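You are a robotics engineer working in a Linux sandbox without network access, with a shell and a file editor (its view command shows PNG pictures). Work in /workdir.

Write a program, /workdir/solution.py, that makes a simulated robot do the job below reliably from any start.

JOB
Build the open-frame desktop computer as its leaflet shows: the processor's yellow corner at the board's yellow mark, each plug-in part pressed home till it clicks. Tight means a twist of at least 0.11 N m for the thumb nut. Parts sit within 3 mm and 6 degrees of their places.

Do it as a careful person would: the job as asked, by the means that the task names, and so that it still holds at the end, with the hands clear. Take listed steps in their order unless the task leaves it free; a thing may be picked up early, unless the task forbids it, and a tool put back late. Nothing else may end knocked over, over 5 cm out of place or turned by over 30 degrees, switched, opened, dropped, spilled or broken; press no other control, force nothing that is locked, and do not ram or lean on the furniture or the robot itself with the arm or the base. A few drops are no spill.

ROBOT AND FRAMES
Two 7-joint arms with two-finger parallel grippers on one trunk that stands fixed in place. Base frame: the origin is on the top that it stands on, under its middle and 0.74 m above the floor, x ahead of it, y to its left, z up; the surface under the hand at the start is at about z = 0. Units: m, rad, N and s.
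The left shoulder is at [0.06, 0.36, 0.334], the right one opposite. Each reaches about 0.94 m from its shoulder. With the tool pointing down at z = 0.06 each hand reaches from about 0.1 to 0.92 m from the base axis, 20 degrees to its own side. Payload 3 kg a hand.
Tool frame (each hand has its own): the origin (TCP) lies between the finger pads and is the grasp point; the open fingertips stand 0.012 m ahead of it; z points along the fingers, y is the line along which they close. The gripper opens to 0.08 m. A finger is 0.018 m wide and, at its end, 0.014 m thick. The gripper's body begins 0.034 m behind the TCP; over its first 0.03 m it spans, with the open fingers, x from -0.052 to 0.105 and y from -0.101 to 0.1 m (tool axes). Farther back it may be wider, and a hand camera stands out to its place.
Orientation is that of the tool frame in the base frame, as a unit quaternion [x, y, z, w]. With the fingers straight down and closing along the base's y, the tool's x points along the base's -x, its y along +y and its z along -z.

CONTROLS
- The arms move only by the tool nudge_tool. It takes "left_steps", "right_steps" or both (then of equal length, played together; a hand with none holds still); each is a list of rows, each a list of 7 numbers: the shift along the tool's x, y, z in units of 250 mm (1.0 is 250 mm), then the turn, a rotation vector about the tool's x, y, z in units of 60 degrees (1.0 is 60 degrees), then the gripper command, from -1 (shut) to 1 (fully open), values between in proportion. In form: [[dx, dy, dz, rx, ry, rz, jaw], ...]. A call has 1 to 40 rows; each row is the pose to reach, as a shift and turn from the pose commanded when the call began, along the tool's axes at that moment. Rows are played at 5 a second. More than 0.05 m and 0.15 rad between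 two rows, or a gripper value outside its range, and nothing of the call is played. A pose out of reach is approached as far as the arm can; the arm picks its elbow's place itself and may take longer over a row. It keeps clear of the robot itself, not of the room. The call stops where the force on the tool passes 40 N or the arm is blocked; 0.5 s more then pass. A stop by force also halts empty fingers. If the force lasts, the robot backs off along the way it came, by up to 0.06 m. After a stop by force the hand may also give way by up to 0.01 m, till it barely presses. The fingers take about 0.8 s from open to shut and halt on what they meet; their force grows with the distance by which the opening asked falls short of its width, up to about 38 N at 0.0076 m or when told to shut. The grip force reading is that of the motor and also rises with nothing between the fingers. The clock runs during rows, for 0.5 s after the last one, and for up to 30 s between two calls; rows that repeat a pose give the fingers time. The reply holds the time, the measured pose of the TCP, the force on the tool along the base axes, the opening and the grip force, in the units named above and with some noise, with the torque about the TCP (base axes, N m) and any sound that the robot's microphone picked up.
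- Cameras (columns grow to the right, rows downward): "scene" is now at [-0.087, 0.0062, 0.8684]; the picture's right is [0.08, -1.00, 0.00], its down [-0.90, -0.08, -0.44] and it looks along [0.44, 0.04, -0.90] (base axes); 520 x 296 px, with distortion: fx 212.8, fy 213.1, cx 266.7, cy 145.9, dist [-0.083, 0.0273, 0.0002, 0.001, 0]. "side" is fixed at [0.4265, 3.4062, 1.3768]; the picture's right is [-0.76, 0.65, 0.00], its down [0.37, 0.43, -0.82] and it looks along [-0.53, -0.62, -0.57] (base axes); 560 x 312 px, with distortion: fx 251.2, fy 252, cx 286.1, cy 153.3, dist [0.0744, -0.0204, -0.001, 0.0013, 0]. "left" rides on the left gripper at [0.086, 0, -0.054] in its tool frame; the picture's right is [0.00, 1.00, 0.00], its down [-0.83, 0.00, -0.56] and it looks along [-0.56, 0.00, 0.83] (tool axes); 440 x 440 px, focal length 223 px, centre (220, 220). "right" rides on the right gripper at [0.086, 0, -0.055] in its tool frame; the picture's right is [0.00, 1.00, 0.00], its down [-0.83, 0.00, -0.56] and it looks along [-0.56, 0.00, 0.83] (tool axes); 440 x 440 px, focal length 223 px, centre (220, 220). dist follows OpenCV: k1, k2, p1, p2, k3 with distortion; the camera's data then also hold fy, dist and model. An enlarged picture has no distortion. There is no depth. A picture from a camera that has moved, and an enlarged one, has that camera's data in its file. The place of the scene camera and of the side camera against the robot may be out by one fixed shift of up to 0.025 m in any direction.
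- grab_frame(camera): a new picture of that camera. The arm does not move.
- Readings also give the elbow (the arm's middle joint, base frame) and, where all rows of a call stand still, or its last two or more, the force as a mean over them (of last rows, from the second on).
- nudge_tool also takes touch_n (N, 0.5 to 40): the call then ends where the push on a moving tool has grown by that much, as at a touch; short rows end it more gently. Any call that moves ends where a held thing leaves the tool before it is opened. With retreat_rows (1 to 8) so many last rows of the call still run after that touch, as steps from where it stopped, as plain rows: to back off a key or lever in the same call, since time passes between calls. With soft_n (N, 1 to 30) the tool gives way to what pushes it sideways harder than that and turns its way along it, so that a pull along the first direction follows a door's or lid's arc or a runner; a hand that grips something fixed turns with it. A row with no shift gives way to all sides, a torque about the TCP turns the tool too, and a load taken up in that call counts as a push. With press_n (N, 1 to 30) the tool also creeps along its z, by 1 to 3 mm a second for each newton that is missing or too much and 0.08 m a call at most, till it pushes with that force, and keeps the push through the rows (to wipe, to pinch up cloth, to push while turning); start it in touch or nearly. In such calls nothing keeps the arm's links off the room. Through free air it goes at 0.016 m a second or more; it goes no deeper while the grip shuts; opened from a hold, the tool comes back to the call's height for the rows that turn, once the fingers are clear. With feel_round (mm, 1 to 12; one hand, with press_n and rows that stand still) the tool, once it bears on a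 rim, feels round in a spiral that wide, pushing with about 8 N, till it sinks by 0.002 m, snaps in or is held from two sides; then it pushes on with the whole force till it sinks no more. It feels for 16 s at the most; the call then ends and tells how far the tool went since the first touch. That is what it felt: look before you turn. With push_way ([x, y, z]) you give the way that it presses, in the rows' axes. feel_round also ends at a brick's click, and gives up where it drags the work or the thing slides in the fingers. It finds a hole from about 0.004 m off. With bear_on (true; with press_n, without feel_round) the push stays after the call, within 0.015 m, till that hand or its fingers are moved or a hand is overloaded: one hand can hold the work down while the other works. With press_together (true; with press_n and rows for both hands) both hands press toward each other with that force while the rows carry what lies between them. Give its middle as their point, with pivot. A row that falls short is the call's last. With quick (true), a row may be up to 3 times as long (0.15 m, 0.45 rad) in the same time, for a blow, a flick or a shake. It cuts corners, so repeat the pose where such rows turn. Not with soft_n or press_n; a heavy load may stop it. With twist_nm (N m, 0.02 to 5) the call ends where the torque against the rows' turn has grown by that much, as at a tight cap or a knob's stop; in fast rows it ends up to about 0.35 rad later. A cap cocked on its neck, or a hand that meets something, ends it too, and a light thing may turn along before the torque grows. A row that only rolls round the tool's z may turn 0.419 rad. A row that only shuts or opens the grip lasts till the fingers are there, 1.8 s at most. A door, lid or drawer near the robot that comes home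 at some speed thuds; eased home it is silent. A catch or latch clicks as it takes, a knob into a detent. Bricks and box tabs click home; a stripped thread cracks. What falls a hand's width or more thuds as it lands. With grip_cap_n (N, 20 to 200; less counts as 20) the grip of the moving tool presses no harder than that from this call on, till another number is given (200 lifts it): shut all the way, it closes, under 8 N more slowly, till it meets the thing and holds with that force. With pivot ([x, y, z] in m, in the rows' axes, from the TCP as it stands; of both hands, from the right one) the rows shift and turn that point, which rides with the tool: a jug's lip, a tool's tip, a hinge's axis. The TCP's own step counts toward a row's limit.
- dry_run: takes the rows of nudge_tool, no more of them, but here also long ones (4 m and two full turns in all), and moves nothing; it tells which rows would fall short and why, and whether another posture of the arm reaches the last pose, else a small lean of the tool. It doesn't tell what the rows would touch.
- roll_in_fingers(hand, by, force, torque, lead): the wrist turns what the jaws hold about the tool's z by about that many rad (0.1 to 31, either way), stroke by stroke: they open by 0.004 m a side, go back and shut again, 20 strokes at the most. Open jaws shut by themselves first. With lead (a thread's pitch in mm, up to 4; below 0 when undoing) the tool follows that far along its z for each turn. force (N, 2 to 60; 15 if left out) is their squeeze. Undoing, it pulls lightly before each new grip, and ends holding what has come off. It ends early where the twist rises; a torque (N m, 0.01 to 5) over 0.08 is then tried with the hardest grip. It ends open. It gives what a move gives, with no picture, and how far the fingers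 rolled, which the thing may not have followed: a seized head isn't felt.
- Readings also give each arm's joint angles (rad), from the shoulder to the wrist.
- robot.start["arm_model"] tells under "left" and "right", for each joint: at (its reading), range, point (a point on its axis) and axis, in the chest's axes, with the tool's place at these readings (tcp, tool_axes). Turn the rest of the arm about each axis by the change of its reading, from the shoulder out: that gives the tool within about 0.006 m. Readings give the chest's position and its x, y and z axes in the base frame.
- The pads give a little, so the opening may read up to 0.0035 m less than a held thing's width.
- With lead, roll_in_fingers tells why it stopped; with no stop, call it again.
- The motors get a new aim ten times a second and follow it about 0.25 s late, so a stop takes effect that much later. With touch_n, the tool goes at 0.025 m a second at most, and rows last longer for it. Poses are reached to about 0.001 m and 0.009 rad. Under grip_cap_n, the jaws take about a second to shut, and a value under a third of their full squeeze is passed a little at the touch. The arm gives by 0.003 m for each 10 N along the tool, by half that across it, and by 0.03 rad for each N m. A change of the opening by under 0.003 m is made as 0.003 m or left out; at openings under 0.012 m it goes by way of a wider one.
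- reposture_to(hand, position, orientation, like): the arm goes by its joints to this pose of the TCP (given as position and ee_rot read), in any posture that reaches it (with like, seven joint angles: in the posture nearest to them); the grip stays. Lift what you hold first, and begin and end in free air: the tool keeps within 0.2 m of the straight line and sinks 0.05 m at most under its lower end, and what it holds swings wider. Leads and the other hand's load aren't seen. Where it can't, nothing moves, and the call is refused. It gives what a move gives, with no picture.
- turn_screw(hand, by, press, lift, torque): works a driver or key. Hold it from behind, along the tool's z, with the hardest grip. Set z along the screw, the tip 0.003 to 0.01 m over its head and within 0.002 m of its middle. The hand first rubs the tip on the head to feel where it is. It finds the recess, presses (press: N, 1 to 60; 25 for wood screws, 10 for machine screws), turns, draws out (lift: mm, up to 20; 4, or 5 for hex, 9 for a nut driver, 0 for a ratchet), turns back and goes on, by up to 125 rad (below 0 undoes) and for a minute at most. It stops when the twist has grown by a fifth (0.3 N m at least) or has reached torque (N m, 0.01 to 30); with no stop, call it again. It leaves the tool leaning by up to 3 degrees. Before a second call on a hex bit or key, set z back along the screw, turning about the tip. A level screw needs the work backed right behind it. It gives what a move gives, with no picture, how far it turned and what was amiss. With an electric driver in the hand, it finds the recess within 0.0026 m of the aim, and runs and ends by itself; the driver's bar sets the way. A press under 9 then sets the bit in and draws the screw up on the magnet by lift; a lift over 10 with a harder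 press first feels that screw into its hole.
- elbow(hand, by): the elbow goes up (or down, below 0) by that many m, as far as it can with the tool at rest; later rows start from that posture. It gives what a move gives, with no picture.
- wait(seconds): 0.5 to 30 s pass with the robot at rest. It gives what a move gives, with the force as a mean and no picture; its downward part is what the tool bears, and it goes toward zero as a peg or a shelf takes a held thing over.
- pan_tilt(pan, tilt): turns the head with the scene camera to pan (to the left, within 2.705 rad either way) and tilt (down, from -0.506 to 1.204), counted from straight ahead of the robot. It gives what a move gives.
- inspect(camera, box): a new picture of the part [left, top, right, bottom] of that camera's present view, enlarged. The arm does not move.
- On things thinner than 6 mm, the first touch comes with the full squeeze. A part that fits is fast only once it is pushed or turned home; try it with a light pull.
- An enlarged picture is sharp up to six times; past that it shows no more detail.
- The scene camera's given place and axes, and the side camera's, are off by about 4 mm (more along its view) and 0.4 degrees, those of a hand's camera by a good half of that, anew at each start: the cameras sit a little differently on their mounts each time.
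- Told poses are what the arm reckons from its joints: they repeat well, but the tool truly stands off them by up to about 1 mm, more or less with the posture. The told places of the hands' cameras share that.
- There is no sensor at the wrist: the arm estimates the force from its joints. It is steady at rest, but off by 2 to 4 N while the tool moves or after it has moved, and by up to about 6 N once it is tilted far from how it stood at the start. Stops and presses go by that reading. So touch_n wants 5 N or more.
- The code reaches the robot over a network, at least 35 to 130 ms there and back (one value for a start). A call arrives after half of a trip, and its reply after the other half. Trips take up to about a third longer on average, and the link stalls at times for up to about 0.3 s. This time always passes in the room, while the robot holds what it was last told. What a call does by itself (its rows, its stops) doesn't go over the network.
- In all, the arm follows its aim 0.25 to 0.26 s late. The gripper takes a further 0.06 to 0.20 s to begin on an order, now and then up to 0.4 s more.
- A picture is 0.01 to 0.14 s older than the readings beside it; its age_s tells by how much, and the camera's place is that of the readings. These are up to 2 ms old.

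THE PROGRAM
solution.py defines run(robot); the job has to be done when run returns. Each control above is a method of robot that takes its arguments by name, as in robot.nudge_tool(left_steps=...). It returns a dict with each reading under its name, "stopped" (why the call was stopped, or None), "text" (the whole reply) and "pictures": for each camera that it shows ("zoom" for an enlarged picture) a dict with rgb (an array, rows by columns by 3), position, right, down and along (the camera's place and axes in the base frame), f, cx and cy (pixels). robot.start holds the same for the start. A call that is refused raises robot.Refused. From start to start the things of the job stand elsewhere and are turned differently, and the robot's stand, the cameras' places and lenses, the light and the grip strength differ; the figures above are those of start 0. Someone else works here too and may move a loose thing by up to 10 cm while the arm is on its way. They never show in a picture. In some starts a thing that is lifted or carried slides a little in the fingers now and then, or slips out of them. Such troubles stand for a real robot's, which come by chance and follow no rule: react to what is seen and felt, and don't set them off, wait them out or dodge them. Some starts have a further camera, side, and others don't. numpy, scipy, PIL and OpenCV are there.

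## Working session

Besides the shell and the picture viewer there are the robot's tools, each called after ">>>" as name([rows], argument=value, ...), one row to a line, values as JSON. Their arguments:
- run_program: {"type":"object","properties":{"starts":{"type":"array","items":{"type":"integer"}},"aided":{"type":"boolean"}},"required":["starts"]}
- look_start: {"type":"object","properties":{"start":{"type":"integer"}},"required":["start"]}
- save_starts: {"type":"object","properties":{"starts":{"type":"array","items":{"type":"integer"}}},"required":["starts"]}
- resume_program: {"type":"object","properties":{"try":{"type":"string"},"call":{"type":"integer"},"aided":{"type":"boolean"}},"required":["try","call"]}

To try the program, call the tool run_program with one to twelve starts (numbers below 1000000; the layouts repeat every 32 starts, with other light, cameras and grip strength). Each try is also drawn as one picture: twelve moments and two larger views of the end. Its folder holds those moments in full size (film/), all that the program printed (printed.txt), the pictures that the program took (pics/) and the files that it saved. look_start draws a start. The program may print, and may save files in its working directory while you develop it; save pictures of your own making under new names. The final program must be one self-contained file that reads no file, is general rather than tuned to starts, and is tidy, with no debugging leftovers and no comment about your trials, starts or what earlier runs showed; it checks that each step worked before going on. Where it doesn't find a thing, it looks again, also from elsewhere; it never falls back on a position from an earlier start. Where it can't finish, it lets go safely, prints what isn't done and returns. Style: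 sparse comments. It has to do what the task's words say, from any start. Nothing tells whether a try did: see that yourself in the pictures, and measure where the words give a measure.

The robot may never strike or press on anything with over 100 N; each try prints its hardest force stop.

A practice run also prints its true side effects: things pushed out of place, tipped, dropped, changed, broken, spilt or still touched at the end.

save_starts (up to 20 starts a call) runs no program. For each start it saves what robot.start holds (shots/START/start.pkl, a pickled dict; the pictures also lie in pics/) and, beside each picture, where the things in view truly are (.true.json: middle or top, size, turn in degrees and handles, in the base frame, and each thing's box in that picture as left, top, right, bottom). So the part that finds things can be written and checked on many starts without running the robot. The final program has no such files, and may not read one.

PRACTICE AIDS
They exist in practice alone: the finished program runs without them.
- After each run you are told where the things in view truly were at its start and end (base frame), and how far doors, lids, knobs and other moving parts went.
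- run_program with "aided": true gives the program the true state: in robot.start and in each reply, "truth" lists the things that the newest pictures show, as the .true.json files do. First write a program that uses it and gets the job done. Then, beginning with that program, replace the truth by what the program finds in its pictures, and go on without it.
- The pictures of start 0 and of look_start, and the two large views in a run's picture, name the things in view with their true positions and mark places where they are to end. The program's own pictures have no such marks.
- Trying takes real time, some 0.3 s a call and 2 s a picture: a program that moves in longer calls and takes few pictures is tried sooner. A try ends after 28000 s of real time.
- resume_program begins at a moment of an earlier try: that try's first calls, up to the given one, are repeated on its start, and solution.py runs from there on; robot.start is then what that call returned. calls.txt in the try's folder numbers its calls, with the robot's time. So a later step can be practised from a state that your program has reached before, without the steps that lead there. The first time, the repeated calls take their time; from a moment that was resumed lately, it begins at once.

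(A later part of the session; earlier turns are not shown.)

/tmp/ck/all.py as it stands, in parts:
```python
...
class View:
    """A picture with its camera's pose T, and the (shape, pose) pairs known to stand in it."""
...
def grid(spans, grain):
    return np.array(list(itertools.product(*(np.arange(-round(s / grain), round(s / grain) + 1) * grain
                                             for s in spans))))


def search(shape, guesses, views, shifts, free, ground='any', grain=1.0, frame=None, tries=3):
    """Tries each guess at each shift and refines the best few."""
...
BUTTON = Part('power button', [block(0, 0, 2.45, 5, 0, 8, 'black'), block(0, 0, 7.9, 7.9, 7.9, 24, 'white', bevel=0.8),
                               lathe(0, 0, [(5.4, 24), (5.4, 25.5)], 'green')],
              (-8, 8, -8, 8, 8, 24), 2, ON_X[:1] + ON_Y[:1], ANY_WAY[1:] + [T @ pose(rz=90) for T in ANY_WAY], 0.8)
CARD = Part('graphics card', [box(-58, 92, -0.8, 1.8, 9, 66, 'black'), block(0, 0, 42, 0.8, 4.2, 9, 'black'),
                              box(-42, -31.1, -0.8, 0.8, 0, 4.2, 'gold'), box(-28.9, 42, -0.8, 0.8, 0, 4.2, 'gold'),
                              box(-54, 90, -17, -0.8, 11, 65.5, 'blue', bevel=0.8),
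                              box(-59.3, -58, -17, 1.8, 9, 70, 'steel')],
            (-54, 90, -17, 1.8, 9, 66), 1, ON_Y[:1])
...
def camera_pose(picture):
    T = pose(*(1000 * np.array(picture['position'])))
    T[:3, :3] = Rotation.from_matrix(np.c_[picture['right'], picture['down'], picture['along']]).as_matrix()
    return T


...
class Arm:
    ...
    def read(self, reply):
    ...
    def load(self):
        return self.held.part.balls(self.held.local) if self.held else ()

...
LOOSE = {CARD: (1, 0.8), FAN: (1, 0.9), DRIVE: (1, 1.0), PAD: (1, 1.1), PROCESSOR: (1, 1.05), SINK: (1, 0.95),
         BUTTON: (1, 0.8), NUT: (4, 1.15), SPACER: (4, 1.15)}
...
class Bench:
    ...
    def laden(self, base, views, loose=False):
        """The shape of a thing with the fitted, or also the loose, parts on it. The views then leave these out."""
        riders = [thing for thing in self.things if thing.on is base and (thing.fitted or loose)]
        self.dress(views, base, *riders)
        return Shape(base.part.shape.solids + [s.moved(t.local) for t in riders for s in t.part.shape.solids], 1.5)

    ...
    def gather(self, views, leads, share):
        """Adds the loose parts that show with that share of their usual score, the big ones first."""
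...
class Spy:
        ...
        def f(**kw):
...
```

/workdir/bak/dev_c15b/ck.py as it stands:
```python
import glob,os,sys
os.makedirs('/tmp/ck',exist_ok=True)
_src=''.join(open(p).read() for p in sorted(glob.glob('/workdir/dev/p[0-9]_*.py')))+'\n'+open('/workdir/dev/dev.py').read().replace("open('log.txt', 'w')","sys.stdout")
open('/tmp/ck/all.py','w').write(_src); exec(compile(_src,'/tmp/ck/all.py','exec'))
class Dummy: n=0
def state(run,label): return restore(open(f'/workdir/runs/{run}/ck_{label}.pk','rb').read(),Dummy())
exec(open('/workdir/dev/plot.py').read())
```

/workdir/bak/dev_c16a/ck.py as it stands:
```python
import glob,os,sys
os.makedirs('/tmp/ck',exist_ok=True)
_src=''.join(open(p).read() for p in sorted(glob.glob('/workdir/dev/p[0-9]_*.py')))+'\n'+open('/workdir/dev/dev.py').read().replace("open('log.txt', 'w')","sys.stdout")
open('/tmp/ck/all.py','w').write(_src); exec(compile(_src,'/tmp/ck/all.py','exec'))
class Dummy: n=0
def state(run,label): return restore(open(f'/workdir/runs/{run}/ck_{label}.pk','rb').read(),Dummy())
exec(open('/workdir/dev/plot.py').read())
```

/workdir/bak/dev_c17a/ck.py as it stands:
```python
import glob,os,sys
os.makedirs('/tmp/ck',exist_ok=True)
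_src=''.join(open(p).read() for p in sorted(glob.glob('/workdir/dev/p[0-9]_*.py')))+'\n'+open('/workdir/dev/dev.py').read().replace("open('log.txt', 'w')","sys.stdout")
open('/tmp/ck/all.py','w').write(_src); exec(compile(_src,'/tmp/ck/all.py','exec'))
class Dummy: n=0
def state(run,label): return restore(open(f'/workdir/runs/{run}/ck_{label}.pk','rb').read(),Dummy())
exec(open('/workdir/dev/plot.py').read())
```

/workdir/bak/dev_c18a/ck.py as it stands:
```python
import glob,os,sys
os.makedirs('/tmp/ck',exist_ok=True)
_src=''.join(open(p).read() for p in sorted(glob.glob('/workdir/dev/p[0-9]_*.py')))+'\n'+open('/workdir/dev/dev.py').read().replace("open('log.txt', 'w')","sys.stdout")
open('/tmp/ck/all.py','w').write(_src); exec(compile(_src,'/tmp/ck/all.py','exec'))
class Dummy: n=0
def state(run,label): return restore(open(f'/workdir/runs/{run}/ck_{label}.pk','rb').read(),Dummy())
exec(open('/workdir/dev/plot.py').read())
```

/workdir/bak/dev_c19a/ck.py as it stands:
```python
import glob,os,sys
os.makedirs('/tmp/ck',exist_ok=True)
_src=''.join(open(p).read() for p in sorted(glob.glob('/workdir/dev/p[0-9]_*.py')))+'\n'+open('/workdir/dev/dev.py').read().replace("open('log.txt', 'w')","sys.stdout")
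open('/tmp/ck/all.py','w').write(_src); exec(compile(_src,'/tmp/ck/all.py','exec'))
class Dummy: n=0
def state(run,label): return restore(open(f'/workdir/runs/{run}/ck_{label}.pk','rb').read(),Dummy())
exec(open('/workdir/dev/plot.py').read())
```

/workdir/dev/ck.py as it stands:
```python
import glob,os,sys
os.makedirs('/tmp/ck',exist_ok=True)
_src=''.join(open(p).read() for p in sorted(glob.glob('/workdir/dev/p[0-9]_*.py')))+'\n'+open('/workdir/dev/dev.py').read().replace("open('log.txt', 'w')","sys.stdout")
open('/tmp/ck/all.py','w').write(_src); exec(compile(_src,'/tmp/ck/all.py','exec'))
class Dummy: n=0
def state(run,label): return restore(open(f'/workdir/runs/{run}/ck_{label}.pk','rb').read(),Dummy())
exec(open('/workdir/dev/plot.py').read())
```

```bash
cd /workdir; cat dev/p7_job.py | sed -n 1,430p
```

```text
# ---------------------------------------------------------------- the job

# Where else to try, along and across the hand, when a part rests on the rim of its seat.
ASIDE = [(0, 0), (1.3, 0), (-1.3, 0), (0, 1.2), (0, -1.2), (2.6, 0), (-2.6, 0), (0, 2.4), (0, -2.4)]
# Where the hand may stand, likewise, for a first look at a thing or a seat.
LOOKOUTS = [(-60, 0), (-35, 40), (-35, -40), (0, 50), (0, -50), (45, 0), (0, 0)]


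def leaning(thing, angle, heading):
    """The thing's pose tipped by that angle, its lowest point staying level."""
    axis = pose(rz=heading)[:3, 1]
    T = pose(*thing.middle) @ twist(np.r_[0, 0, 0, angle * axis]) @ pose(*-thing.middle) @ thing.T
    return shifted(T, z=thing.points[:, 2].min() - apply(T, thing.part.shape.points)[:, 2].min())


def by_mark(T, views):
    """The processor's pose T, turned by quarters so that its mark lies in the corner that shows yellow."""
    def yellowness(S):
        tones = []
        for view in views:
            uv = view.project(apply(S, [(-12.5, -12.5, 4.5), (-9, -12.5, 4.5), (-12.5, -9, 4.5), (-10.5, -10.5, 4.5)]))
            _, _, normal, which = view.cast(uv, [(PROCESSOR.shape, T)] + view.others)
            tones += list(view.sample(uv)[view.inside(uv) & (which == 0) & (normal @ T[:3, 2] > 0.9), 2])
        return np.median(tones or [0.7]) + 0.15 * (S is T)
    return max([T] + [T @ turn for turn in QUARTERS], key=yellowness)


class Stroke:
    """One turn of the hand round a nut, from the roll `low` to `high`."""

    def __init__(self, board, tool, hold, low, high):
        self.board, self.low, self.high, self.span = board, low, high, high - low
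        self.hold = hold  #dbg
        self.worth = min(self.span, 54) - max(0, 40 - self.span) - 1.5 * abs(hold[0]) - abs(hold[1]) / 1.5
        angles = np.linspace(low, high, int(self.span / (8.4 if any(hold) else 23.5)) + 2)
        self.on_board = [inv(board.T) @ tool @ pose(rz=angle) @ nut_hold(*hold) for angle in angles]

    @property
    def poses(self):
        return [self.board.T @ T for T in self.on_board]

    def turn(self, arm, sink=0.0, **options):
        """Grips, turns while it sinks by `sink`, lets go and turns back; tells whether the turn got to its end."""
        arm.move(shifted(self.poses[0], z=0.4 * sink))
        arm.open_to(0)
        heights = sink * np.linspace(0.4, -0.6, len(self.poses))
        arrived = arm.move(*[shifted(T, z=z) for T, z in zip(self.poses, heights)][1:], **options)
        arm.open_to(NUT_OPENING)
        arm.move(*(T for T in self.poses[-2::-1] if gap(T, self.poses[0])[1] <= gap(arm.aim, self.poses[0])[1]))
        return arrived

    def repeat(self, arm, angle):
        """Turns by at least that angle, and tells by how much."""
        rows = [(T, 0) for T in self.poses + self.poses[-1:]]
        rows += [(T, NUT_OPENING) for T in self.poses[::-1] + self.poses[:1]]
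        count = 40 // len(rows)
        calls = int(np.ceil(angle / (count * self.span)))
        for _ in range(calls):
            if not arm.play(rows * count):
                arm.open_to(NUT_OPENING)
                arm.move(self.poses[0])
        return calls * count * self.span


class Job:
    def __init__(self, robot):
        self.robot, self.bench, self.seats, self.undone, self.mended = robot, Bench(robot), [], [], []
        self.at_hand, self.missing, self.fell, self.moves = None, None, False, 0

    def list_seats(self):
        frame, board = self.bench.frame, self.bench.board
        self.seats = [
            *(Seat(SPACER, frame, (x, y, 12), 26) for x, y in STUDS), Seat(BOARD, frame, (0, 0, BOARD_ON_FRAME), 12.2),
            *(Seat(NUT, board, (x, y, 0), 9.2) for x, y in STUDS),
            Seat(DRIVE, board, (-14, -47, 3), 4.3, 2.8), Seat(PROCESSOR, board, (-10, 12, 3), 2.9, 3.2),
            Seat(STICK, board, (4, 73, 2.5), 9.5), Seat(WIRELESS, board, (-36, 73, 1.5), 5.5),
            Seat(SINK, board, (-10, 12, 7.3), 7), Seat(FAN, board, (-10, 12, 41.8), 5.6),
            Seat(MEMORY, board, (35, 4, 2), 5.4, 3.8), Seat(MEMORY, board, (56, 4, 2), 5.4, 3.8),
            Seat(BUTTON, board, (76, -46, 1.5), 7.5), Seat(POWER, board, (77, 4, 2), 10),
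            Seat(CARD, board, (-11, -71, 2.5), 9)]

    def build(self):
        while self.seats:
            self.fill(self.seats[0])
            checkpoint(self, len(self.seats) - 1, self.seats.pop(0))  #dbg
            self.mind_catches()  #dbg
            continue  #dbg
            del self.seats[0]
            self.mind_catches()

    def fill(self, seat):
        bench, troubles = self.bench, 0
        bench.refused, bench.barren, self.moves = [], [], 0
        if seat.part is PAD:
            self.at_hand = bench.all(PAD)[0]
            self.write_off(seat)
        for _ in range(14):
            try:
                self.recover()
                loose = [thing for thing in bench.all(seat.part) if not thing.fitted]
                self.at_hand = thing = min(loose, key=lambda t: gap(t.T, seat.T)[0]) if loose else bench.seek(seat.part)
                if self.fell_in(thing, seat) or self.set_in(self.take(thing, seat), seat):
                    return self.note_fitted(thing, seat)
            except Lost:
                self.write_off(seat)
            except (Trouble, self.robot.Refused):
                log('TROUBLE', traceback.format_exc()[-300:].split('\n')[-2])  #dbg
                troubles += 1
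                if troubles > 2:
                    raise
                bench.refused = []
                if not any(arm.held for arm in bench.arms):
                    self.write_off(seat)
        raise Trouble(f'the {seat.part.name} would not go in')

    def write_off(self, seat):
        """Forgets where the part at hand is, and notes where to look for it."""
        lost = self.at_hand
        if lost in self.bench.things and not lost.fitted:
            log('LOST', lost.part.name, show(lost.T))  #dbg
            self.bench.things.remove(lost)
            hints, self.fell = [lost.T], isinstance(lost.on, Arm)
            if self.fell:
                print(f'The {lost.part.name} slipped out of the fingers; looking for it.')
                hints = [T for T in (lost.origin, seat.T) if norm((lost.T - T)[:2, 3]) < 12 and T[2, 3] > 6]
            elif lost.doubtful:
                self.bench.barren.append(lost.middle)
            self.missing = lost.part, lost.middle, hints

    def recover(self):
        for arm in self.bench.arms:
            if arm.held:
                self.put_down(arm)
        if self.missing:
            for arm in self.bench.arms:
                arm.rise()
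            found, self.missing = self.bench.seek(*self.missing), None
            if self.fell and found.part.radius > 35:
                self.mind_block(found)

    def mind_block(self, fallen):
        """A part that fell near the processor's block may have knocked it away; that is seen to at the end."""
        for pad in self.bench.all(PAD):
            if gap(pad.T, fallen.T)[0] < fallen.part.radius + 100 and self.seats[-1].part is not PAD:
                self.seats.append(Seat(PAD, self.bench.footing, (*pad.T[:2, 3], 0, 0, 0, yaw_of(pad.T)), 0))

    def mind_catches(self):
        """If a catch was heard to let go, the fitted part that was nearest the hand is fitted once more."""
        bench = self.bench
        caught = [thing for thing in bench.things if thing.fitted and thing.fitted.clicks]
        if bench.clicks < len(caught) and bench.popped is not None:
            thing = min(caught, key=lambda other: other.part.shape.distance(apply(inv(other.T), [bench.popped]))[0])
            seat, thing.fitted, self.at_hand = thing.fitted, None, thing
            log('POPPED', thing.part.name)  #dbg
            if seat in self.mended:
                self.undone.append(f'pressing the {thing.part.name} home')
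            else:
                self.mended.append(seat)
                self.seats.insert(0, seat)
                self.write_off(seat)

    def note_fitted(self, thing, seat):
        thing.put(seat.T, seat.base)
        thing.fitted = seat
        if seat.part is BOARD:
            thing.put(thing.T, None)
            self.bench.board = thing
            self.bench.frame.put(self.bench.frame.T, thing)
            for other in self.seats:
                if other.base.part is BOARD:
                    other.base = thing

    def fell_in(self, thing, seat):
        """A part that has dropped into its seat needs no more than a press."""
        clicks = self.bench.clicks
        if thing.part is PAD:
            thing.put(min((thing.T @ turn for turn in [pose(), *PAD.rivals]), key=lambda T: gap(T, seat.T)[1]), None)
            return near(thing.T, seat.T, 30, 20)
        if thing.part is SPACER and abs(thing.T[2, 2]) > 0.98:
            if norm(thing.middle - apply(seat.T, SPACER.shape.middle)) < 4:
                return True
        for T in equals(seat.part, seat.T) if thing.part is not NUT else ():
            off = untwist(inv(T) @ thing.T)
            if np.abs(off[:2]).max() < 1.6 and off[2] < seat.mouth - 0.8 and norm(off[3:]) < 4:
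                seat.local = inv(seat.base.T) @ T
                thing.put(T, None)
                if seat.clicks:
                    self.press(thing)
                return self.bench.clicks > clicks or not seat.clicks
        return False

    # ---- looking closely

    def viewpoint(self, arm, tool, height, offsets=LOOKOUTS):
        """Goes to a place above and beside the pose that is `height` short of the tool's."""
        self.bench.use(arm)
        q = arm.posture(tool, arm.space(hands=False), False)[1]
        if q is None:
            return False
        space, options = arm.space(), []
        for k, (x, y) in enumerate(offsets):
            free, above, angles = arm.lifted(tool @ pose(x, y, -height), q, space, 20, -tool[:3, 2])
            if not arm.chain.line(angles, tool @ pose(z=(inv(tool) @ above)[2, 3])):
                free = -np.inf
            options.append((min(free, 15) - k / 2, above, angles))
            if free > 14:
                break
        free, above, q = max(options, key=lambda option: option[0])
        return np.isfinite(free) and arm.go(above, q)

    def come_near(self, arm, goal):
        return arm.glide(goal @ pose(z=min(0.0, (inv(goal) @ arm.aim)[2, 3])), goal)

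    def locate(self, thing, views, reach, leans=(), spins=1):
        """Corrects the pose of a part from pictures; it may have tipped by any of `leans`."""
        part, shape, middle = thing.part, thing.part.shape, thing.middle
        self.bench.dress(views, thing)
        spin = 0 if part.turns == 0 and abs(thing.T[2, 2]) > 0.9 else min(4.0, 150 / part.radius)
        axes, shifts = pose(*middle), grid((reach, reach, 1.5), 1.5)

        def best(poses, loose):
            guesses = [turned(T, middle, rz=a) for T in poses for a in np.unique(spin * np.arange(-spins, spins + 1))]
            free = (3, 3, 3, 4, 4, spin) if loose else (3, 3, 1, 0.3, 0.3, spin)
            return search(shape, guesses, views, shifts, free, 'table', 1.5, axes, 3 + 3 * loose)

        askew = np.abs(thing.T[2, :3]).max() < 0.999 and (part.turns or abs(thing.T[2, 2]) > 0.04)
        fit = best([thing.T], askew)
        if leans and fit.score < 0.75:
            tipped = best([leaning(thing, angle, heading) for angle in leans for heading in range(0, 360, 45)], True)
            log('  tipped', tipped.score, show(tipped.T), 'plain', fit.score)  #dbg
            fit = tipped if tipped.score > fit.score + 0.1 else fit
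        if part is PROCESSOR and not isinstance(thing.on, Arm):
            fit.T = by_mark(fit.T, views)
        if part is BUTTON and thing.on is None:
            fits = [fit] + [refine(shape, fit.T @ turn, views, (3, 3, 1, 0.3, 0.3, 2), 'table', axes)
                            for turn in part.rivals if abs((fit.T @ turn - fit.T)[2, 2]) < 0.5]
            log('  rivals', [(round(f.score, 2), round(off_colour(shape, f.T, views), 2)) for f in fits])  #dbg
            fit = max(fits,
                      key=lambda option: option.score - off_colour(shape, option.T, views) + 0.02 * (option is fit))
        log('locate', part.name, fit.score, round(off_colour(shape, fit.T, views), 2), show(fit.T), 'moved', untwist(inv(axes) @ fit.T @ inv(thing.T) @ axes))  #dbg
        dump('loc', self.robot, views, shape, thing.T, fit.T)  #dbg
        if fit.score > 0.35:
            thing.put(fit.T, thing.on)
        return fit.score > 0.35

    def regard(self, arm):
        """Corrects the pose of the held part, which may have slid down or swung in the fingers."""
        thing = arm.held
        views = self.bench.dress([arm.frame_on(np.vstack([thing.points, thing.points + 6 * DOWN]), 5)], thing)
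        shape, T, long = thing.part.shape, thing.T, thing.part.radius > 35
        tilt = min(0.5, (thing.part.radius / 60) ** 2)
        fit = refine(shape, T, views, (0.6, 0.4, 0.3, tilt, tilt, tilt), 'any', arm.T)
        down = unit(DOWN - DOWN @ arm.T[:3, 1] * arm.T[:3, 1])
        slides, lead = np.outer(np.arange(-1, max(1.0, self.depth(arm)), 0.5), down), 0.1
        small = range(-8, 9, 2) if long else [0], slides, (0.4, 0.4, 2, tilt, 2 if long else tilt, tilt)
        large = range(-42, 43, 3), grid((12, 0, 12), 1) @ arm.T[:3, :3].T, (2, 0.4, 2, tilt, 3, tilt)
        for swings, shifts, free in small, large:
            guesses = [arm.T @ pose(ry=angle) @ thing.local for angle in swings]
            slid = search(shape, guesses, views, shifts, free, 'any', 1, arm.T, 6)
            log('regard', thing.part.name, fit.score, untwist(inv(arm.T) @ fit.T @ inv(thing.local))[[0, 1, 2, 4]], slid.score, untwist(inv(arm.T) @ slid.T @ inv(thing.local))[[0, 1, 2, 4]], 'SLID' * int(slid.score > fit.score + lead))  #dbg
            fit = slid if slid.score > fit.score + lead else fit
            if fit.score > 0.5:
                break
            lead = 0.25 if fit.score > 0.35 else 0.1
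        dump('held', self.robot, views, shape, T, fit.T)  #dbg
        if fit.score < 0.28:
            self.put_down(arm)
        thing.put(by_mark(fit.T, views) if thing.part is PROCESSOR else fit.T, arm)

    def depth(self, arm):
        """How far the fingertips reach past the held part's near face."""
        part, local = arm.held.part, arm.held.local
        line = apply(inv(local), [(x, 0, z) for z in np.arange(-22, 12, 0.5) for x in (-7, 0, 7)])
        within = ((line > part.body[:, 0]) & (line < part.body[:, 1])).all(1)
        return 34 - within.argmax() // 3 * 0.5 if within.any() else 0.0

    # ---- taking

    def plan(self, thing, seat, attempt):
        """Direct, by way of the other hand, or first to a roomier place, whichever is easiest."""
        planner = Planner(self.bench, thing)
        if thing.part.turns == 0 and abs(thing.T[2, 2]) < 0.4:
            plan = planner.righting()
            return plan if plan.cost < 9 else min(plan, planner.rough(), key=lambda option: option.cost)
        plan, least = planner.direct(seat), planner.least(seat, *self.bench.arms)
        if plan.cost > least + 8:
            plan = min(plan, planner.relayed(seat), key=lambda option: option.cost)
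        excess = plan.cost - least - 5.5 * (plan.second is not None)
        allowed = 5 + 6 * self.moves + 8 * (thing.on is not None) - 3 * max(0, attempt - 2)
        if excess > allowed:
            rough = planner.rough()
            log('excess', excess, allowed, 'rough', rough.cost)  #dbg
            plan = rough if rough.cost + allowed - 3 < excess else plan
        return plan

    def take(self, thing, seat):
        self.at_hand = thing
        for attempt in range(9):
            plan = self.plan(thing, seat, attempt)
            if plan.arm is None:
                break
            arm, grip = plan.arm, plan.grip
            log('plan', thing.part.name, plan.cost, arm.side, 'grip', show(grip.T), 'depth', grip.depth, 'open', plan.opening, show(plan.tool), plan.second and show(plan.second.T))  #dbg
            thing.put(plan.tool @ inv(grip.T), thing.on)
            if self.grasp(arm, thing, grip, plan.opening):
                arm.move(shifted(arm.aim, z=30), touch_n=25)
                arm.rise()
                if grip.rough:
                    self.moves += 1
                    self.put_down(arm)
                self.regard(arm)
                return arm if plan.second is None else self.hand_over(arm, seat)
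        if seat is self.seats[0] and not thing.doubtful:
            self.make_room(thing)
        if thing.on is None:
            self.shove(thing)
        raise Trouble(f'no grip on the {thing.part.name}')

    def shove(self, thing):
        """Slides the thing out of a cramped place, to be found anew; returns only if there is no way to do so."""
        arm, tool, shift = Planner(self.bench, thing).shove()
        if arm and self.viewpoint(arm, tool, 30):
            log('SHOVE', arm.side, show(tool), shift)  #dbg
            arm.open_to(0)
            if self.come_near(arm, tool @ pose(z=-30)):
                if arm.move(tool, step=4, touch_n=7):
                    arm.move(shifted(tool, *shift), step=4, touch_n=7)
                thing.put(shifted(thing.T, *(arm.T - tool)[:2, 3]), None)
                arm.move(arm.aim @ pose(z=-40), step=8)
                raise Lost

    def make_room(self, thing):
        """Lays aside the loose part that keeps the hand from the thing."""
        needed = {seat.part for seat in self.seats} - {PAD}
        loose = [other for other in self.bench.things
                 if other is not thing and other.part in needed and not other.fitted]
        loose.sort(key=lambda other: other.part.shape.distance(apply(inv(other.T), thing.points)).min())
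        self.bench.refused = []
        for other in loose[:3]:
            if Planner(self.bench, thing, without=[other]).rough().arm:
                log('MAKE ROOM', other.part.name)  #dbg
                seat = next(seat for seat in self.seats[::-1] if seat.part is other.part)
                self.put_down(self.take(other, seat), thing)

    def examine(self, arm, thing, grip, opening):
        """Looks at the thing and its neighbours from two places; tells whether the grip still suits."""
        planned, back = thing.T @ grip.T, grip.depth + 18
        leans = (7, 14, 21) if thing.part in (PROCESSOR, CARD) and thing.on is None else ()
        views, offered = [arm.frame_on(thing.points, 14)], thing.on is arm.other
        if not (offered or self.locate(thing, views, 9, leans) or self.locate(thing, views, 12, (), 4)):
            if thing.on is self.bench.holder and self.bench.find_base(thing.on) > 4:
                return False
            raise Lost
        thing.doubtful = False
        for other in self.bench.things:
            if (other is not thing and other.on is None and other.part is not REST and other.part.radius < 100
                    and clearance(hand_shape(round(opening)), planned, [(other.part.shape, other.T)]) < 5):
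                self.locate(other, [arm.frame_on(other.points, 10)], 4.5)
        tool = thing.T @ grip.T
        if not near(tool, planned, 20, 14):
            return False
        if not self.come_near(arm, tool @ pose(z=-back)):
            self.bench.refused.append((arm, tool))
            return False
        if not self.locate(thing, views + [arm.frame_on(thing.points, 8)], 3):
            if offered:
                return False
            raise Lost
        tool = thing.T @ grip.T
        log('room', room_for(tool, opening, self.bench.standing(thing)))  #dbg
        if offered and between(arm.other.grip, grip) < -1:
            return False
        return near(tool, planned, 20, 14) and room_for(tool, opening, self.bench.standing(thing)) > -0.3

    def grasp(self, arm, thing, grip, opening):
        arm.open_to(max(opening, 50))
        if self.viewpoint(arm, thing.T @ grip.T, grip.depth + 18):
            if not self.examine(arm, thing, grip, opening):
                return False
            tool = thing.T @ grip.T
            arm.open_to(opening)
            arm.move(tool @ pose(z=-grip.depth - 6), tool, step=4, touch_n=7)
            if near(arm.T, tool, np.clip(0.3 * grip.depth, 1.5, 3.5), 2):
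                self.ease(arm)
                arm.open_to(0)
                log('width', arm.width, 'for', grip.width, 'N', arm.squeeze, untwist(inv(tool) @ arm.T)[:3])  #dbg
                askew = 4 if thing.on is arm.other and thing.part.turns else 1.5
                if (-0.6 * grip.width if grip.rough else -3.5) < arm.width - grip.width < askew:
                    self.attach(arm, thing, grip)
                    return True
                if arm.width < 0.7 and thing.on is not arm.other:
                    self.bench.refused.append((arm, tool))
                    arm.open_to(opening)
                    arm.move(arm.aim @ pose(z=-grip.depth - 18), step=8)
                    raise Lost
                arm.open_to(opening)
            log('MISSED', untwist(inv(tool) @ arm.T))  #dbg
            arm.move(arm.aim @ pose(z=-grip.depth - 18), step=8)
        self.bench.refused.append((arm, thing.T @ grip.T))
        return False

    def attach(self, arm, thing, grip):
        """The pads centre the part and square it."""
        off = untwist(inv(arm.T) @ thing.T @ grip.T) * (1, 0, 1, 0, thing.part.radius > 15, 0)
        picked = thing.T, arm.aim @ pose(ry=grip.tip)
        thing.origin, arm.attitude = (thing.origin, arm.home) if thing.on is arm.other else picked
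        thing.local, thing.on = twist(off) @ inv(grip.T), arm
        if grip.rough:
            thing.local = shifted(thing.local, y=-apply(thing.local, thing.part.body.mean(1))[1])

    def hand_over(self, giver, seat):
        thing, taker = giver.held, giver.other
        seconds = Planner(self.bench, thing).seconds(seat, taker)
        for attempt in range(4):
            cost, grip = min(((cost + tightness(between(giver.grip, second) + 0.7), second)
                              for cost, second in seconds),
                             key=lambda pair: pair[0], default=(np.inf, None))
            taker.park()
            before, meetings = thing.local, self.meetings(giver, grip) if np.isfinite(cost) else []
            if not meetings:
                break
            T, q = meetings[attempt % len(meetings)]
            if not giver.go(T @ inv(before), q):
                continue
            self.regard(giver)
            steady = near(before, thing.local, 15, 10) and between(giver.grip, grip) > -0.7
            if steady and self.grasp(taker, thing, grip, grip.width + 10):
                giver.open_to(loosened(giver.width + 2))
                giver.move(giver.aim @ pose(z=-40), step=8)
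                giver.glide(giver.aim @ pose(z=-70))
```

```bash
cd /workdir; cat dev/p7_job.py | sed -n 430,860p
```

```text
                giver.glide(giver.aim @ pose(z=-70))
                giver.park()
                self.regard(taker)
                return taker
        taker.park()
        self.put_down(giver)

    def meetings(self, giver, grip):
        """Poses of the held part at which the other hand can take it, with the giver's joint angles."""
        thing, taker = giver.held, giver.other
        turns = Rotation.random(4000, random_state=0).as_matrix()
        liking = sum(turns @ G[:3, 2] @ unit(np.array([0.3, -np.sign(arm.home[1, 3]), -1]))
                     for arm, G in ((giver, inv(thing.local)), (taker, grip.T)))
        options = []
        for k, i in enumerate(np.argsort(-liking)[:240:8]):
            T = pose(380 + 60 * (k % 2), 0, 220 + 60 * (k % 3))
            T[:3, :3] = turns[i]
            T = T @ pose(*-thing.part.shape.middle)
            cost, q = giver.posture(T @ inv(thing.local), giver.space(taker.q), True, False)
            if q is not None:
                options.append((cost + taker.posture(T @ grip.T, taker.space(q, False), False, False)[0], T, q))
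        options.sort(key=lambda option: option[0])
        log('meetings', np.array([o[0] for o in options]))  #dbg
        return [(T, q) for cost, T, q in options[:3] if np.isfinite(cost)]

    def put_down(self, arm, away=None):
        """Lays the held part on a free patch of the bench, to be found anew; if it can, as it was picked up."""
        thing, bench = arm.held, self.bench
        log('PUT DOWN', thing.part.name)  #dbg
        bench.use(arm)
        spots = np.r_[300.0, 0, 10] + grid((260, 500, 0), 20)
        free = np.min([box_distance(spots, *b) for b in bench.boxes() + bench.room]
                      + [ball_distance(spots, STAND) - 100], 0)
        stretch = np.maximum(0, np.abs(norm(spots[:, None, :2] - SHOULDERS, axis=-1) - 490) - 150).sum(1)
        liking = np.minimum(free - thing.part.radius, 70) - norm(spots[:, :2] - arm.T[:2, 3], axis=1) / 20 - stretch / 6
        if away:
            liking += np.minimum(0, norm(spots - away.middle, axis=1) - thing.part.radius - 130)
        for attitude in arm.attitude, arm.home:
            tools = (self.laying(arm, attitude, spot) for spot in spots[np.argsort(-liking)[:120:4]])
            for tool in itertools.islice((tool for tool in tools if tool is not None), 4):
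                self.lay(arm, tool)
        self.lay(arm, thing.origin @ arm.grip.T, 12)
        raise Trouble(f'no place to lay the {thing.part.name} down')

    def lay(self, arm, tool, wider=30):
        """Lowers the held part till it touches and lets it go; returns only if the hand can't get there."""
        thing = arm.held
        if arm.go(shifted(tool, z=70)):
            arm.move(shifted(tool, z=20), step=8, touch_n=10)
            arm.move(shifted(tool, z=-12), step=3, touch_n=6)
            arm.open_to(arm.width + wider)
            thing.put(thing.T, None)
            arm.move(shifted(arm.aim, z=50), step=10)
            raise Lost

    def laying(self, arm, attitude, spot):
        """The tool's best pose for laying the held part on that spot."""
        thing, options, opening = arm.held, [], min(80, arm.width + 30)
        planner, shape = Planner(self.bench, thing), thing.part.shape
        for turn in range(0, 360, 30):
            tool = pose(rz=turn) @ attitude
            tool[:3, 3] = spot * (1, 1, 0) - tool[:3, :3] @ apply(thing.local, shape.middle)
            tool[2, 3] -= apply(tool @ thing.local, shape.points)[:, 2].min()
            room = min(room_for(shifted(tool, z=8), opening, planner.things),
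                       clearance(shape, tool @ thing.local, planner.things))
            options.append((tightness(room - 4), None, tool))
        cost, _, tool = planner.easiest(arm, options)
        return tool if cost < 7 else None

    # ---- setting

    def align(self, arm, seat, doubtful):
        """Brings the held part over its seat; gives the height at which the hand has to let go."""
        thing, base, sure = arm.held, seat.base, doubtful and seat.base.part is FRAME
        if sure:
            self.bench.find_base(base)
        for _ in range(4):
            planner = Planner(self.bench, thing, 2.0)
            cost, rise, tool = planner.easiest(arm, planner.endings(arm.grip, seat))
            if tool is None or planner.refusals(arm, tool) and cost > planner.least(seat, arm.other) + 2:
                break
            seat.local = inv(base.T) @ tool @ thing.local
            points, before = apply(seat.T, thing.part.shape.points), thing.local
            stance = seat.mouth + 24, LOOKOUTS
            if thing.part is BOARD:  # held aside, it uncovers two studs and an edge of the frame
                stance = 75, [way * thing.local[:2, 0] + (15, 0) for way in (55, 40, 0)]
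            if not self.viewpoint(arm, tool, *stance):
                self.bench.refused.append((arm, tool))
                continue
            views = [arm.frame_on(points, 45)]
            if not self.find_seat(seat, views, not sure):
                sure = True
                self.bench.find_base(base)
                continue
            self.regard(arm)
            if not self.come_near(arm, self.tool_at(arm, seat, seat.mouth + 16)):
                self.bench.refused.append((arm, tool))
                continue
            self.find_seat(seat, views + [arm.frame_on(points, 45)])
            if thing.part in (SPACER, NUT) and not self.find_stud(arm, seat) and not sure:
                sure = True
                self.bench.find_base(base)
                continue
            self.regard(arm)
            if doubtful or thing.part in (MEMORY, CARD):
                self.side_look(arm, seat)
            if near(before, thing.local, 5, 3):
                log('rise', rise, 'depth', self.depth(arm))  #dbg
                return rise
        self.put_down(arm)

    def find_seat(self, seat, views, wary=False):
        """Corrects the pose of the seat's base; tells whether it is about where it was. The bare frame shows too little
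        from close by to be followed far."""
        base, place, shape = seat.base, seat.T[:3, 3], self.bench.laden(seat.base, views)
        level = shifted(base.T, z=BOARD_ON_FRAME * (base.part is BOARD) - base.T[2, 3])

        def best(angles, reach, grain):
            guesses = [turned(level, place, rz=angle) for angle in angles]
            return search(shape, guesses, views, grid((reach, reach, 0), grain), (3, 3, 1, 0, 0, 1),
                          'table', grain, pose(*place))

        fit = best([0], 6, 1.5)
        wide = best(range(-8, 9, 2), 24, 2) if wary or base.part is BOARD else fit
        log('base', fit.score, (fit.T @ seat.local - seat.T)[:3, 3], show(fit.T)[[0, 1, 2, 5]], *(['wide', wide.score, (wide.T @ seat.local - seat.T)[:3, 3]] * int(wide.score > fit.score + 0.03)))  #dbg
        if wide.score > fit.score + 0.03:
            if base.part is FRAME and not near(fit.T @ seat.local, wide.T @ seat.local, 3, 2):
                return False
            fit = wide
        dump('base', self.robot, views, base.part.shape, base.T, fit.T)  #dbg
        if fit.score > 0.29:
            base.put(fit.T, base.on)
        return fit.score > 0.29

    def side_look(self, arm, seat):
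        """The other hand looks from the side how the held part stands over its seat."""
        other, thing, base, space, options = arm.other, arm.held, seat.base, arm.other.space(), []
        target = apply(seat.T, (0, 0, seat.mouth + 15))
        stances = (290, 170), (250, 130), (360, 220)
        for side, aside, (far, high) in itertools.product((90, -90), (0, -25, 25), stances):
            heading = yaw_of(arm.T) + side + aside
            tool = hand_down(*apply(pose(*target, rz=heading), (far - 86, 0, high - 54)), heading + 180, -8)
            cost, q = other.posture(tool, space, True, False)
            options.append((cost + abs(aside) / 25, tool, q))
        cost, tool, q = min(options, key=lambda option: option[0])
        log('side look', cost, show(tool))  #dbg
        if q is None or not other.go(tool, q):
            return
        other.open_to(80)
        views = [other.frame_on(np.vstack([thing.points, target - (0, 0, 30)]), 30)]
        fit = search(self.bench.laden(base, views), [base.T], views, grid((4, 4, 0), 1), (2, 2, 1, 0, 0, 0.5),
                     'table', 1, pose(*target))
        dump('sideb', self.robot, views, base.part.shape, base.T, fit.T)  #dbg
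        log('  base', fit.score, (fit.T @ seat.local - seat.T)[:3, 3])  #dbg
        if fit.score > 0.25:
            views[0].T = base.T @ inv(fit.T) @ views[0].T
            guesses = [arm.T @ pose(ry=angle) @ thing.local for angle in range(-6, 7, 2)]
            shifts, free = grid((5, 0, 5), 1) @ arm.T[:3, :3].T, (2, 0.05, 2, 0.05, 2, 0.05)
            fit = search(thing.part.shape, guesses, self.bench.dress(views, thing), shifts, free, 'any', 1, arm.T)
            dump('side', self.robot, views, thing.part.shape, thing.T, fit.T)  #dbg
            log('  part', fit.score, untwist(inv(arm.T) @ fit.T @ inv(thing.local))[[0, 1, 2, 4]])  #dbg
            if fit.score > 0.4:
                thing.put(fit.T, arm)

    def find_stud(self, arm, seat):
        tip = shifted(seat.T, z=seat.mouth - 9.2)
        views = self.bench.dress([arm.frame_on(apply(tip, STUD.shape.points), 8)], self.bench.frame)
        fit = search(STUD.shape, [tip], views, grid((2, 2, 0), 0.25), (1, 1, 0, 0, 0, 0), 'any', 0.25)
        log('stud', fit.score, (fit.T - tip)[:2, 3])  #dbg
        dump('stud', self.robot, views, STUD.shape, tip, fit.T)  #dbg
        if fit.score > 0.45:
            seat.local = seat.local @ inv(tip) @ fit.T
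        return fit.score > 0.45

    def tool_at(self, arm, seat, rise):
        return shifted(seat.T, z=rise) @ inv(arm.held.local)

    def height(self, arm, seat):
        return arm.held.T[2, 3] - seat.T[2, 3]

    def set_in(self, arm, seat):
        """Sets the held part in and lets it go; tells whether it is home."""
        thing, clicks = arm.held, self.bench.clicks
        if seat.part is PAD:
            self.lay(arm, seat.T @ arm.grip.T)
            self.put_down(arm)
        for attempt in range(4):
            rise = self.align(arm, seat, attempt > 0)
            if self.lower(arm, seat, rise, attempt > 1):
                break
        else:
            self.put_down(arm)
        if seat.part is NUT:
            return self.screw_down(arm, seat)
        self.ease(arm, 2.0 * seat.clicks)
        arm.open_to(loosened(arm.width + 1))
        thing.put(seat.T, seat.base)
        arm.move(shifted(arm.aim, z=30), step=8)
        arm.rise()
        if self.bench.clicks > clicks:
            return True
        if (rise or seat.part is PROCESSOR) and not self.sits(arm, thing, seat):
            return False
        if seat.clicks:
            thing.put(seat.T, seat.base)
            self.press(thing)
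        return self.bench.clicks > clicks or not seat.clicks

    def lower(self, arm, seat, rise, firm):
        """Lowers the held part to `rise` above its seat, or into it; feels about if it rests on the rim."""
        clicks, width, long = self.bench.clicks, arm.width, seat.part.radius > 38
        arm.move(self.tool_at(arm, seat, seat.mouth + 8), step=8)
        for x, y in ASIDE:
            if abs(y) > 2 and seat.part in (MEMORY, CARD):  # these could go down beside their narrow sockets
                break

            def at(height):
                return self.tool_at(arm, seat, height) @ pose(x, y)
            clear = arm.move(at(seat.mouth + 3), step=4, touch_n=10)
            rest, level, hard = arm.force[2], arm.moment, False
            trim = arm.aim @ inv(arm.T) if clear else pose()
            log('above', x, y, untwist(inv(seat.T) @ arm.held.T), 'cmd', untwist(inv(seat.T) @ at(0) @ arm.held.local)[:2])  #dbg
            if not arm.balked:
                arm.move(trim @ at(seat.mouth + 2), trim @ at(rise or -3.5), step=2, touch_n=7)
            arm.check_hold(width - 2)
            if arm.balked and self.height(arm, seat) > seat.mouth - 2.5:
                self.bench.refused.append((arm, at(0)))
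                break
            log('lowered', x, y, untwist(inv(seat.T) @ arm.held.T), arm.force[2] - rest)  #dbg
            if rise:
                if self.height(arm, seat) < max(rise + 1.2, seat.mouth - 0.8):
                    return True
            elif not seat.clicks:
                if self.height(arm, seat) < (6.8 if seat.part is NUT else 3.5):
                    return True
            else:
                self.push(arm, rest, 12, clicks, level)
                inside = self.height(arm, seat) < seat.mouth - 2.5
                hard = firm or self.height(arm, seat) < seat.mouth - 2
                if hard:
                    self.push(arm, rest, 24 if inside and long else 32, clicks)
                log('pushed', untwist(inv(seat.T) @ arm.held.T)[:3])  #dbg
                if self.bench.clicks > clicks or inside and long:
                    return True
            if hard and self.holds_fast(arm, at(seat.mouth + 4), clicks):
                return True
            arm.move(at(seat.mouth + 4), step=4)
            if hard:
                break
        arm.move(self.tool_at(arm, seat, seat.mouth + 20), step=8)
        return False

    def holds_fast(self, arm, above, clicks):
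        """Draws a pushed part back up with a light pull; if it clicks or resists, the hand goes down again."""
        self.ease(arm)
        down = arm.aim
        if arm.move(above, step=2, touch_n=9) and self.bench.clicks == clicks:
            return False
        log('HOLDS FAST', arm.force)  #dbg
        arm.move(down, step=2, touch_n=15)
        return True

    def push(self, arm, rest, most, clicks, level=None, floor=0.0):
        """Pushes down by steps till it clicks, the force is `most` over `rest` or the moment has left `level`."""
        for _ in range(20):
            log('push', arm.T[2, 3], arm.force[2] - rest, 0 if level is None else (arm.moment - level) @ arm.T[:3, 1])  #dbg
            lopsided = level is not None and abs((arm.moment - level) @ arm.T[:3, 1]) > 0.42
            ended = self.bench.clicks > clicks or arm.force[2] - rest > most or lopsided or arm.T[2, 3] < floor
            if ended or not arm.move(shifted(arm.aim, z=-1.5), step=1):
                break

    def ease(self, arm, short=0.0):
        """Takes the push off the hand, all but `short` of the way that the arm has given."""
        arm.move(shifted(arm.aim, z=max(0.0, arm.T[2, 3] - arm.aim[2, 3] - short)))

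    def sits(self, arm, thing, seat):
        """Looks from above whether a part that was let go lies within its seat."""
        arm.open_to(max(arm.jaw, 50))
        if not self.viewpoint(arm, arm.aim @ pose(z=(inv(arm.aim) @ thing.T)[2, 3] - thing.part.body[2, 1]), 30):
            return True
        views = [arm.frame_on(thing.points, 20)]
        self.find_seat(seat, views)
        if not self.locate(thing, views, 4.5):
            raise Lost
        off = untwist(inv(seat.T) @ thing.T)
        log('sits', off)  #dbg
        return np.abs(off[:2]).max() < (4 if seat.clicks else 1.3) and abs(off[5]) < 3

    def press(self, thing):
        """Presses on the part's top with shut fingers."""
        planner = Planner(self.bench, thing)
        top = apply(thing.T, (0, 0, thing.part.body[2, 1] + 12))
        tools = [hand_down(*top, yaw_of(thing.T) + yaw) for yaw in range(0, 360, 90)]
        options = [(tightness(room_for(tool, 0, planner.things)), None, tool) for tool in tools]
        (_, _, tool), arm = min(((planner.easiest(arm, options), arm) for arm in self.bench.arms),
                                key=lambda pair: pair[0][0] + 0.002 * gap(pair[1].T, thing.T)[0])
        if tool is not None and self.viewpoint(arm, tool, 25):
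            arm.open_to(0)
            self.come_near(arm, shifted(tool, z=25))
            arm.move(shifted(tool, z=10), step=8)
            rest, clicks = arm.force[2], self.bench.clicks
            arm.move(shifted(tool, z=-3), step=2, touch_n=6)
            self.push(arm, rest, 33, clicks, floor=tool[2, 3] - 4)
            log('pressed', arm.T[2, 3] - tool[2, 3], self.bench.clicks - clicks)  #dbg
            arm.move(shifted(tool, z=25), step=8)
            arm.rise()

    # ---- the thumb nuts

    def strokes_for(self, arm, tool, nut):
        """The longest stroke, and where that is short, also those that begin first and end last. In a short stroke the
        fingers may slip on the nut's flats before it is tight."""
        planner, space, options = Planner(self.bench, nut), arm.space(), []
        least = min(0.0, space.clearance(arm.q, False)[0] - 3)

        def limit(way, lean):
            reached, q = 0, arm.q
            for angle in way * np.arange(15):
                (q,), (solved,) = arm.chain.solve(tool @ pose(rz=angle) @ nut_hold(0, lean), [q], rounds=8)
                if not solved or space.clearance(q, False)[0] < least:
                    break
                reached = angle
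            return reached

        for lean in 0, -12, 12, -20, 20:
            limits = limit(-4, lean), limit(4, lean)
            for aside, start in itertools.product((0, -2, 2, -3, 3, -4, 4), (0, -6, 6)):
                low, high = np.clip(start + planner.arc(tool @ pose(rz=start), (aside, lean)), *limits)
                if high - low >= 10 and abs(aside - lean / 12) <= 4:
                    options.append(Stroke(self.bench.board, tool, (aside, lean), low, high))
            best = max(options, key=lambda stroke: stroke.worth, default=Stroke(self.bench.board, tool, (0, 0), -5, 5))
            if best.span > 40:
                break
        log('arc', [(s.hold, s.low, s.span) for s in [best] + ([min(options, key=lambda s: s.low - s.worth / 99), max(options, key=lambda s: s.high + s.worth / 99)] if options else [])], limits, show(tool))  #dbg
        if best.span > 44 or not options:
            return [best]
        first = min(options, key=lambda stroke: stroke.low - stroke.worth / 99)
        return [best, first, max(options, key=lambda stroke: stroke.high + stroke.worth / 99)]

    def screw_down(self, arm, seat):
        """Turns the nut by strokes until it resists and comes down no farther; tells whether its thread took.
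        A nut that slides right down the stud is the wrong way up."""
        nut, squeeze = arm.held, arm.squeeze
        stroke, *others = self.strokes_for(arm, screwing(arm.aim, seat), nut)
        self.ease(arm)
        arm.open_to(NUT_OPENING)
        nut.put(shifted(seat.T, z=4.3), seat.base)
        arm.move(stroke.poses[0])
        first, down, turned_by = self.nut_height(arm, nut, seat), 0.0, 0.0
        if first < seat.T[2, 3] + 2:
            log('NUT UPSIDE DOWN', first - seat.T[2, 3])  #dbg
            nut.put(seat.T @ overturned(NUT), seat.base)
            turned_by = np.inf
        while down < 3.2 and turned_by < (3600 if down > 0.7 else 1200):
            if turned_by == 0 or down < 0.3 and turned_by > 400:
                for _ in range(int(200 / stroke.span) + 1):
                    stroke.turn(arm, 1.2)
            turned_by += stroke.repeat(arm, 150)
            down = first - self.nut_height(arm, nut, seat)
            log('strokes', turned_by, down)  #dbg
        if down > 0.7 and not any(self.tighten(arm, nut, seat, stroke, squeeze, k > 0) for k in range(4)):
            self.undone.append('tightening a thumb nut')
        for other in 2 * others:
            other.turn(arm)
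        log('nut end', first - self.nut_height(arm, nut, seat), first - seat.T[2, 3], 'N', squeeze, 't', self.robot.t)  #dbg
        arm.move(shifted(arm.aim, z=35), step=8)
        arm.rise()
        return down > 0.7

    def tighten(self, arm, nut, seat, stroke, squeeze, again):
        """Turns until the nut resists, then on with the fingers slipping; tells whether it stood fast meanwhile."""
        stops = []
        while len(stops) * stroke.span < 700 and sum(stops[-5:]) < 3:
            stops.append(not stroke.turn(arm, twist_nm=0.007 * squeeze))
        before = self.nut_height(arm, nut, seat)
        stroke.repeat(arm, 400)
        sunk = before - self.nut_height(arm, nut, seat)
        log('tighten', ''.join('.X'[s] for s in stops), sunk)  #dbg
        return abs(sunk) < 0.35 and (again or sum(stops[-5:]) >= 3)

    def nut_height(self, arm, nut, seat):
        """The frame may slide under the strokes, so the hand follows the nut, or the board if the nut shows badly."""
        for again in False, True:
            views, upright = self.bench.dress([arm.frame_on(nut.points, 10)], nut), screwing(arm.T, seat)
            fit = search(NUT.shape, [nut.T], views, grid((0, 1, 5), 0.5) @ upright[:3, :3].T,
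                         (0.1, 1, 2, 0, 0, 0), 'any', 0.5, upright)
            log('  nut seen', fit.score, (fit.T - nut.T)[:3, 3])  #dbg
            if fit.score > 0.55:
                seat.base.put(shifted(seat.base.T, *(fit.T - nut.T)[:2, 3] / 2), None)
            if fit.score > 0.55 or again:
                return fit.T[2, 3]
            local = inv(seat.T) @ arm.aim
            arm.move(shifted(arm.aim, z=30), step=8)
            self.find_seat(seat, [arm.frame_on(nut.points, 45)])
            arm.move(shifted(seat.T @ local, z=30), seat.T @ local, step=4, touch_n=7)

    def withdraw(self):
        for arm in self.bench.arms:
            if arm.held:
                with contextlib.suppress(Lost, Trouble, self.robot.Refused):
                    self.put_down(arm)
                if arm.held and arm.width < 0.7:
                    self.bench.things.remove(arm.held)
        for arm in self.bench.arms:
            with contextlib.suppress(Lost, Trouble, self.robot.Refused):
                arm.park()


def run(robot):
    job = Job(robot)
    try:
        job.bench.overview()
        job.bench.survey()
        job.list_seats()
        job.build()
    except Exception as trouble:
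        print(f'Stopped: {trouble}.')
        job.undone += [f'placing the {seat.part.name}' for seat in job.seats] or ['every step']
    job.withdraw()
    print(f'Not done: {", ".join(job.undone)}.' if job.undone else 'The computer is built.')
```

```bash
cd /workdir; cp -r dev bak/dev_c20a; cat > /tmp/mem.py <<'E'
import resource,json,time,sys
exec(open('/workdir/dev/ck.py').read())
from PIL import Image
def rss(): return resource.getrusage(0).ru_maxrss/1e3
print('start',rss())
job=state('054_start167',sorted(int(f.split('_')[-1][:-3]) for f in glob.glob('/workdir/runs/054_start167/ck_*.pk') if f.split('_')[-1][:-3].isdigit())[-1]) if glob.glob('/workdir/runs/054_start167/ck_[0-9]*.pk') else state('053_start131',13)
b=job.bench
fs=sorted(glob.glob('/workdir/runs/054_start164/pics/*_zoom.json'))
print(len(fs))
def mk(f):
    d=json.load(open(f)); d['rgb']=np.array(Image.open(f[:-4]+'png').convert('RGB'))
    return View(d,camera_pose(d))
views=[mk(f) for f in fs[3:15]]; views2=[mk(f) for f in fs[-12:]]
b.things=[t for t in b.things if t.part not in LOOSE]
leads={p:[] for p in LOOSE}
t=time.time()
for thing in b.frame,b.board,b.holder:
    search(b.laden(thing,views,True),[thing.T],views,grid((15,15,0),3),(5,5,.1,.05,.05,2),'table',3)
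print('fit',rss(),time.time()-t)
b.gather(views,leads,.82); print('g1',rss(),time.time()-t)
b.things=[t for t in b.things if t.part not in (CARD,BUTTON)]
b.gather(views2,leads,.78); print('g2',rss(),time.time()-t)
E
OMP_NUM_THREADS=1 python3 /tmp/mem.py 2>&1 | grep -v '^found'
```

```text
start 96.308
35
fit 174.512 3.3224213123321533
g1 592.804 22.7565336227417
g2 592.804 33.29989290237427
```

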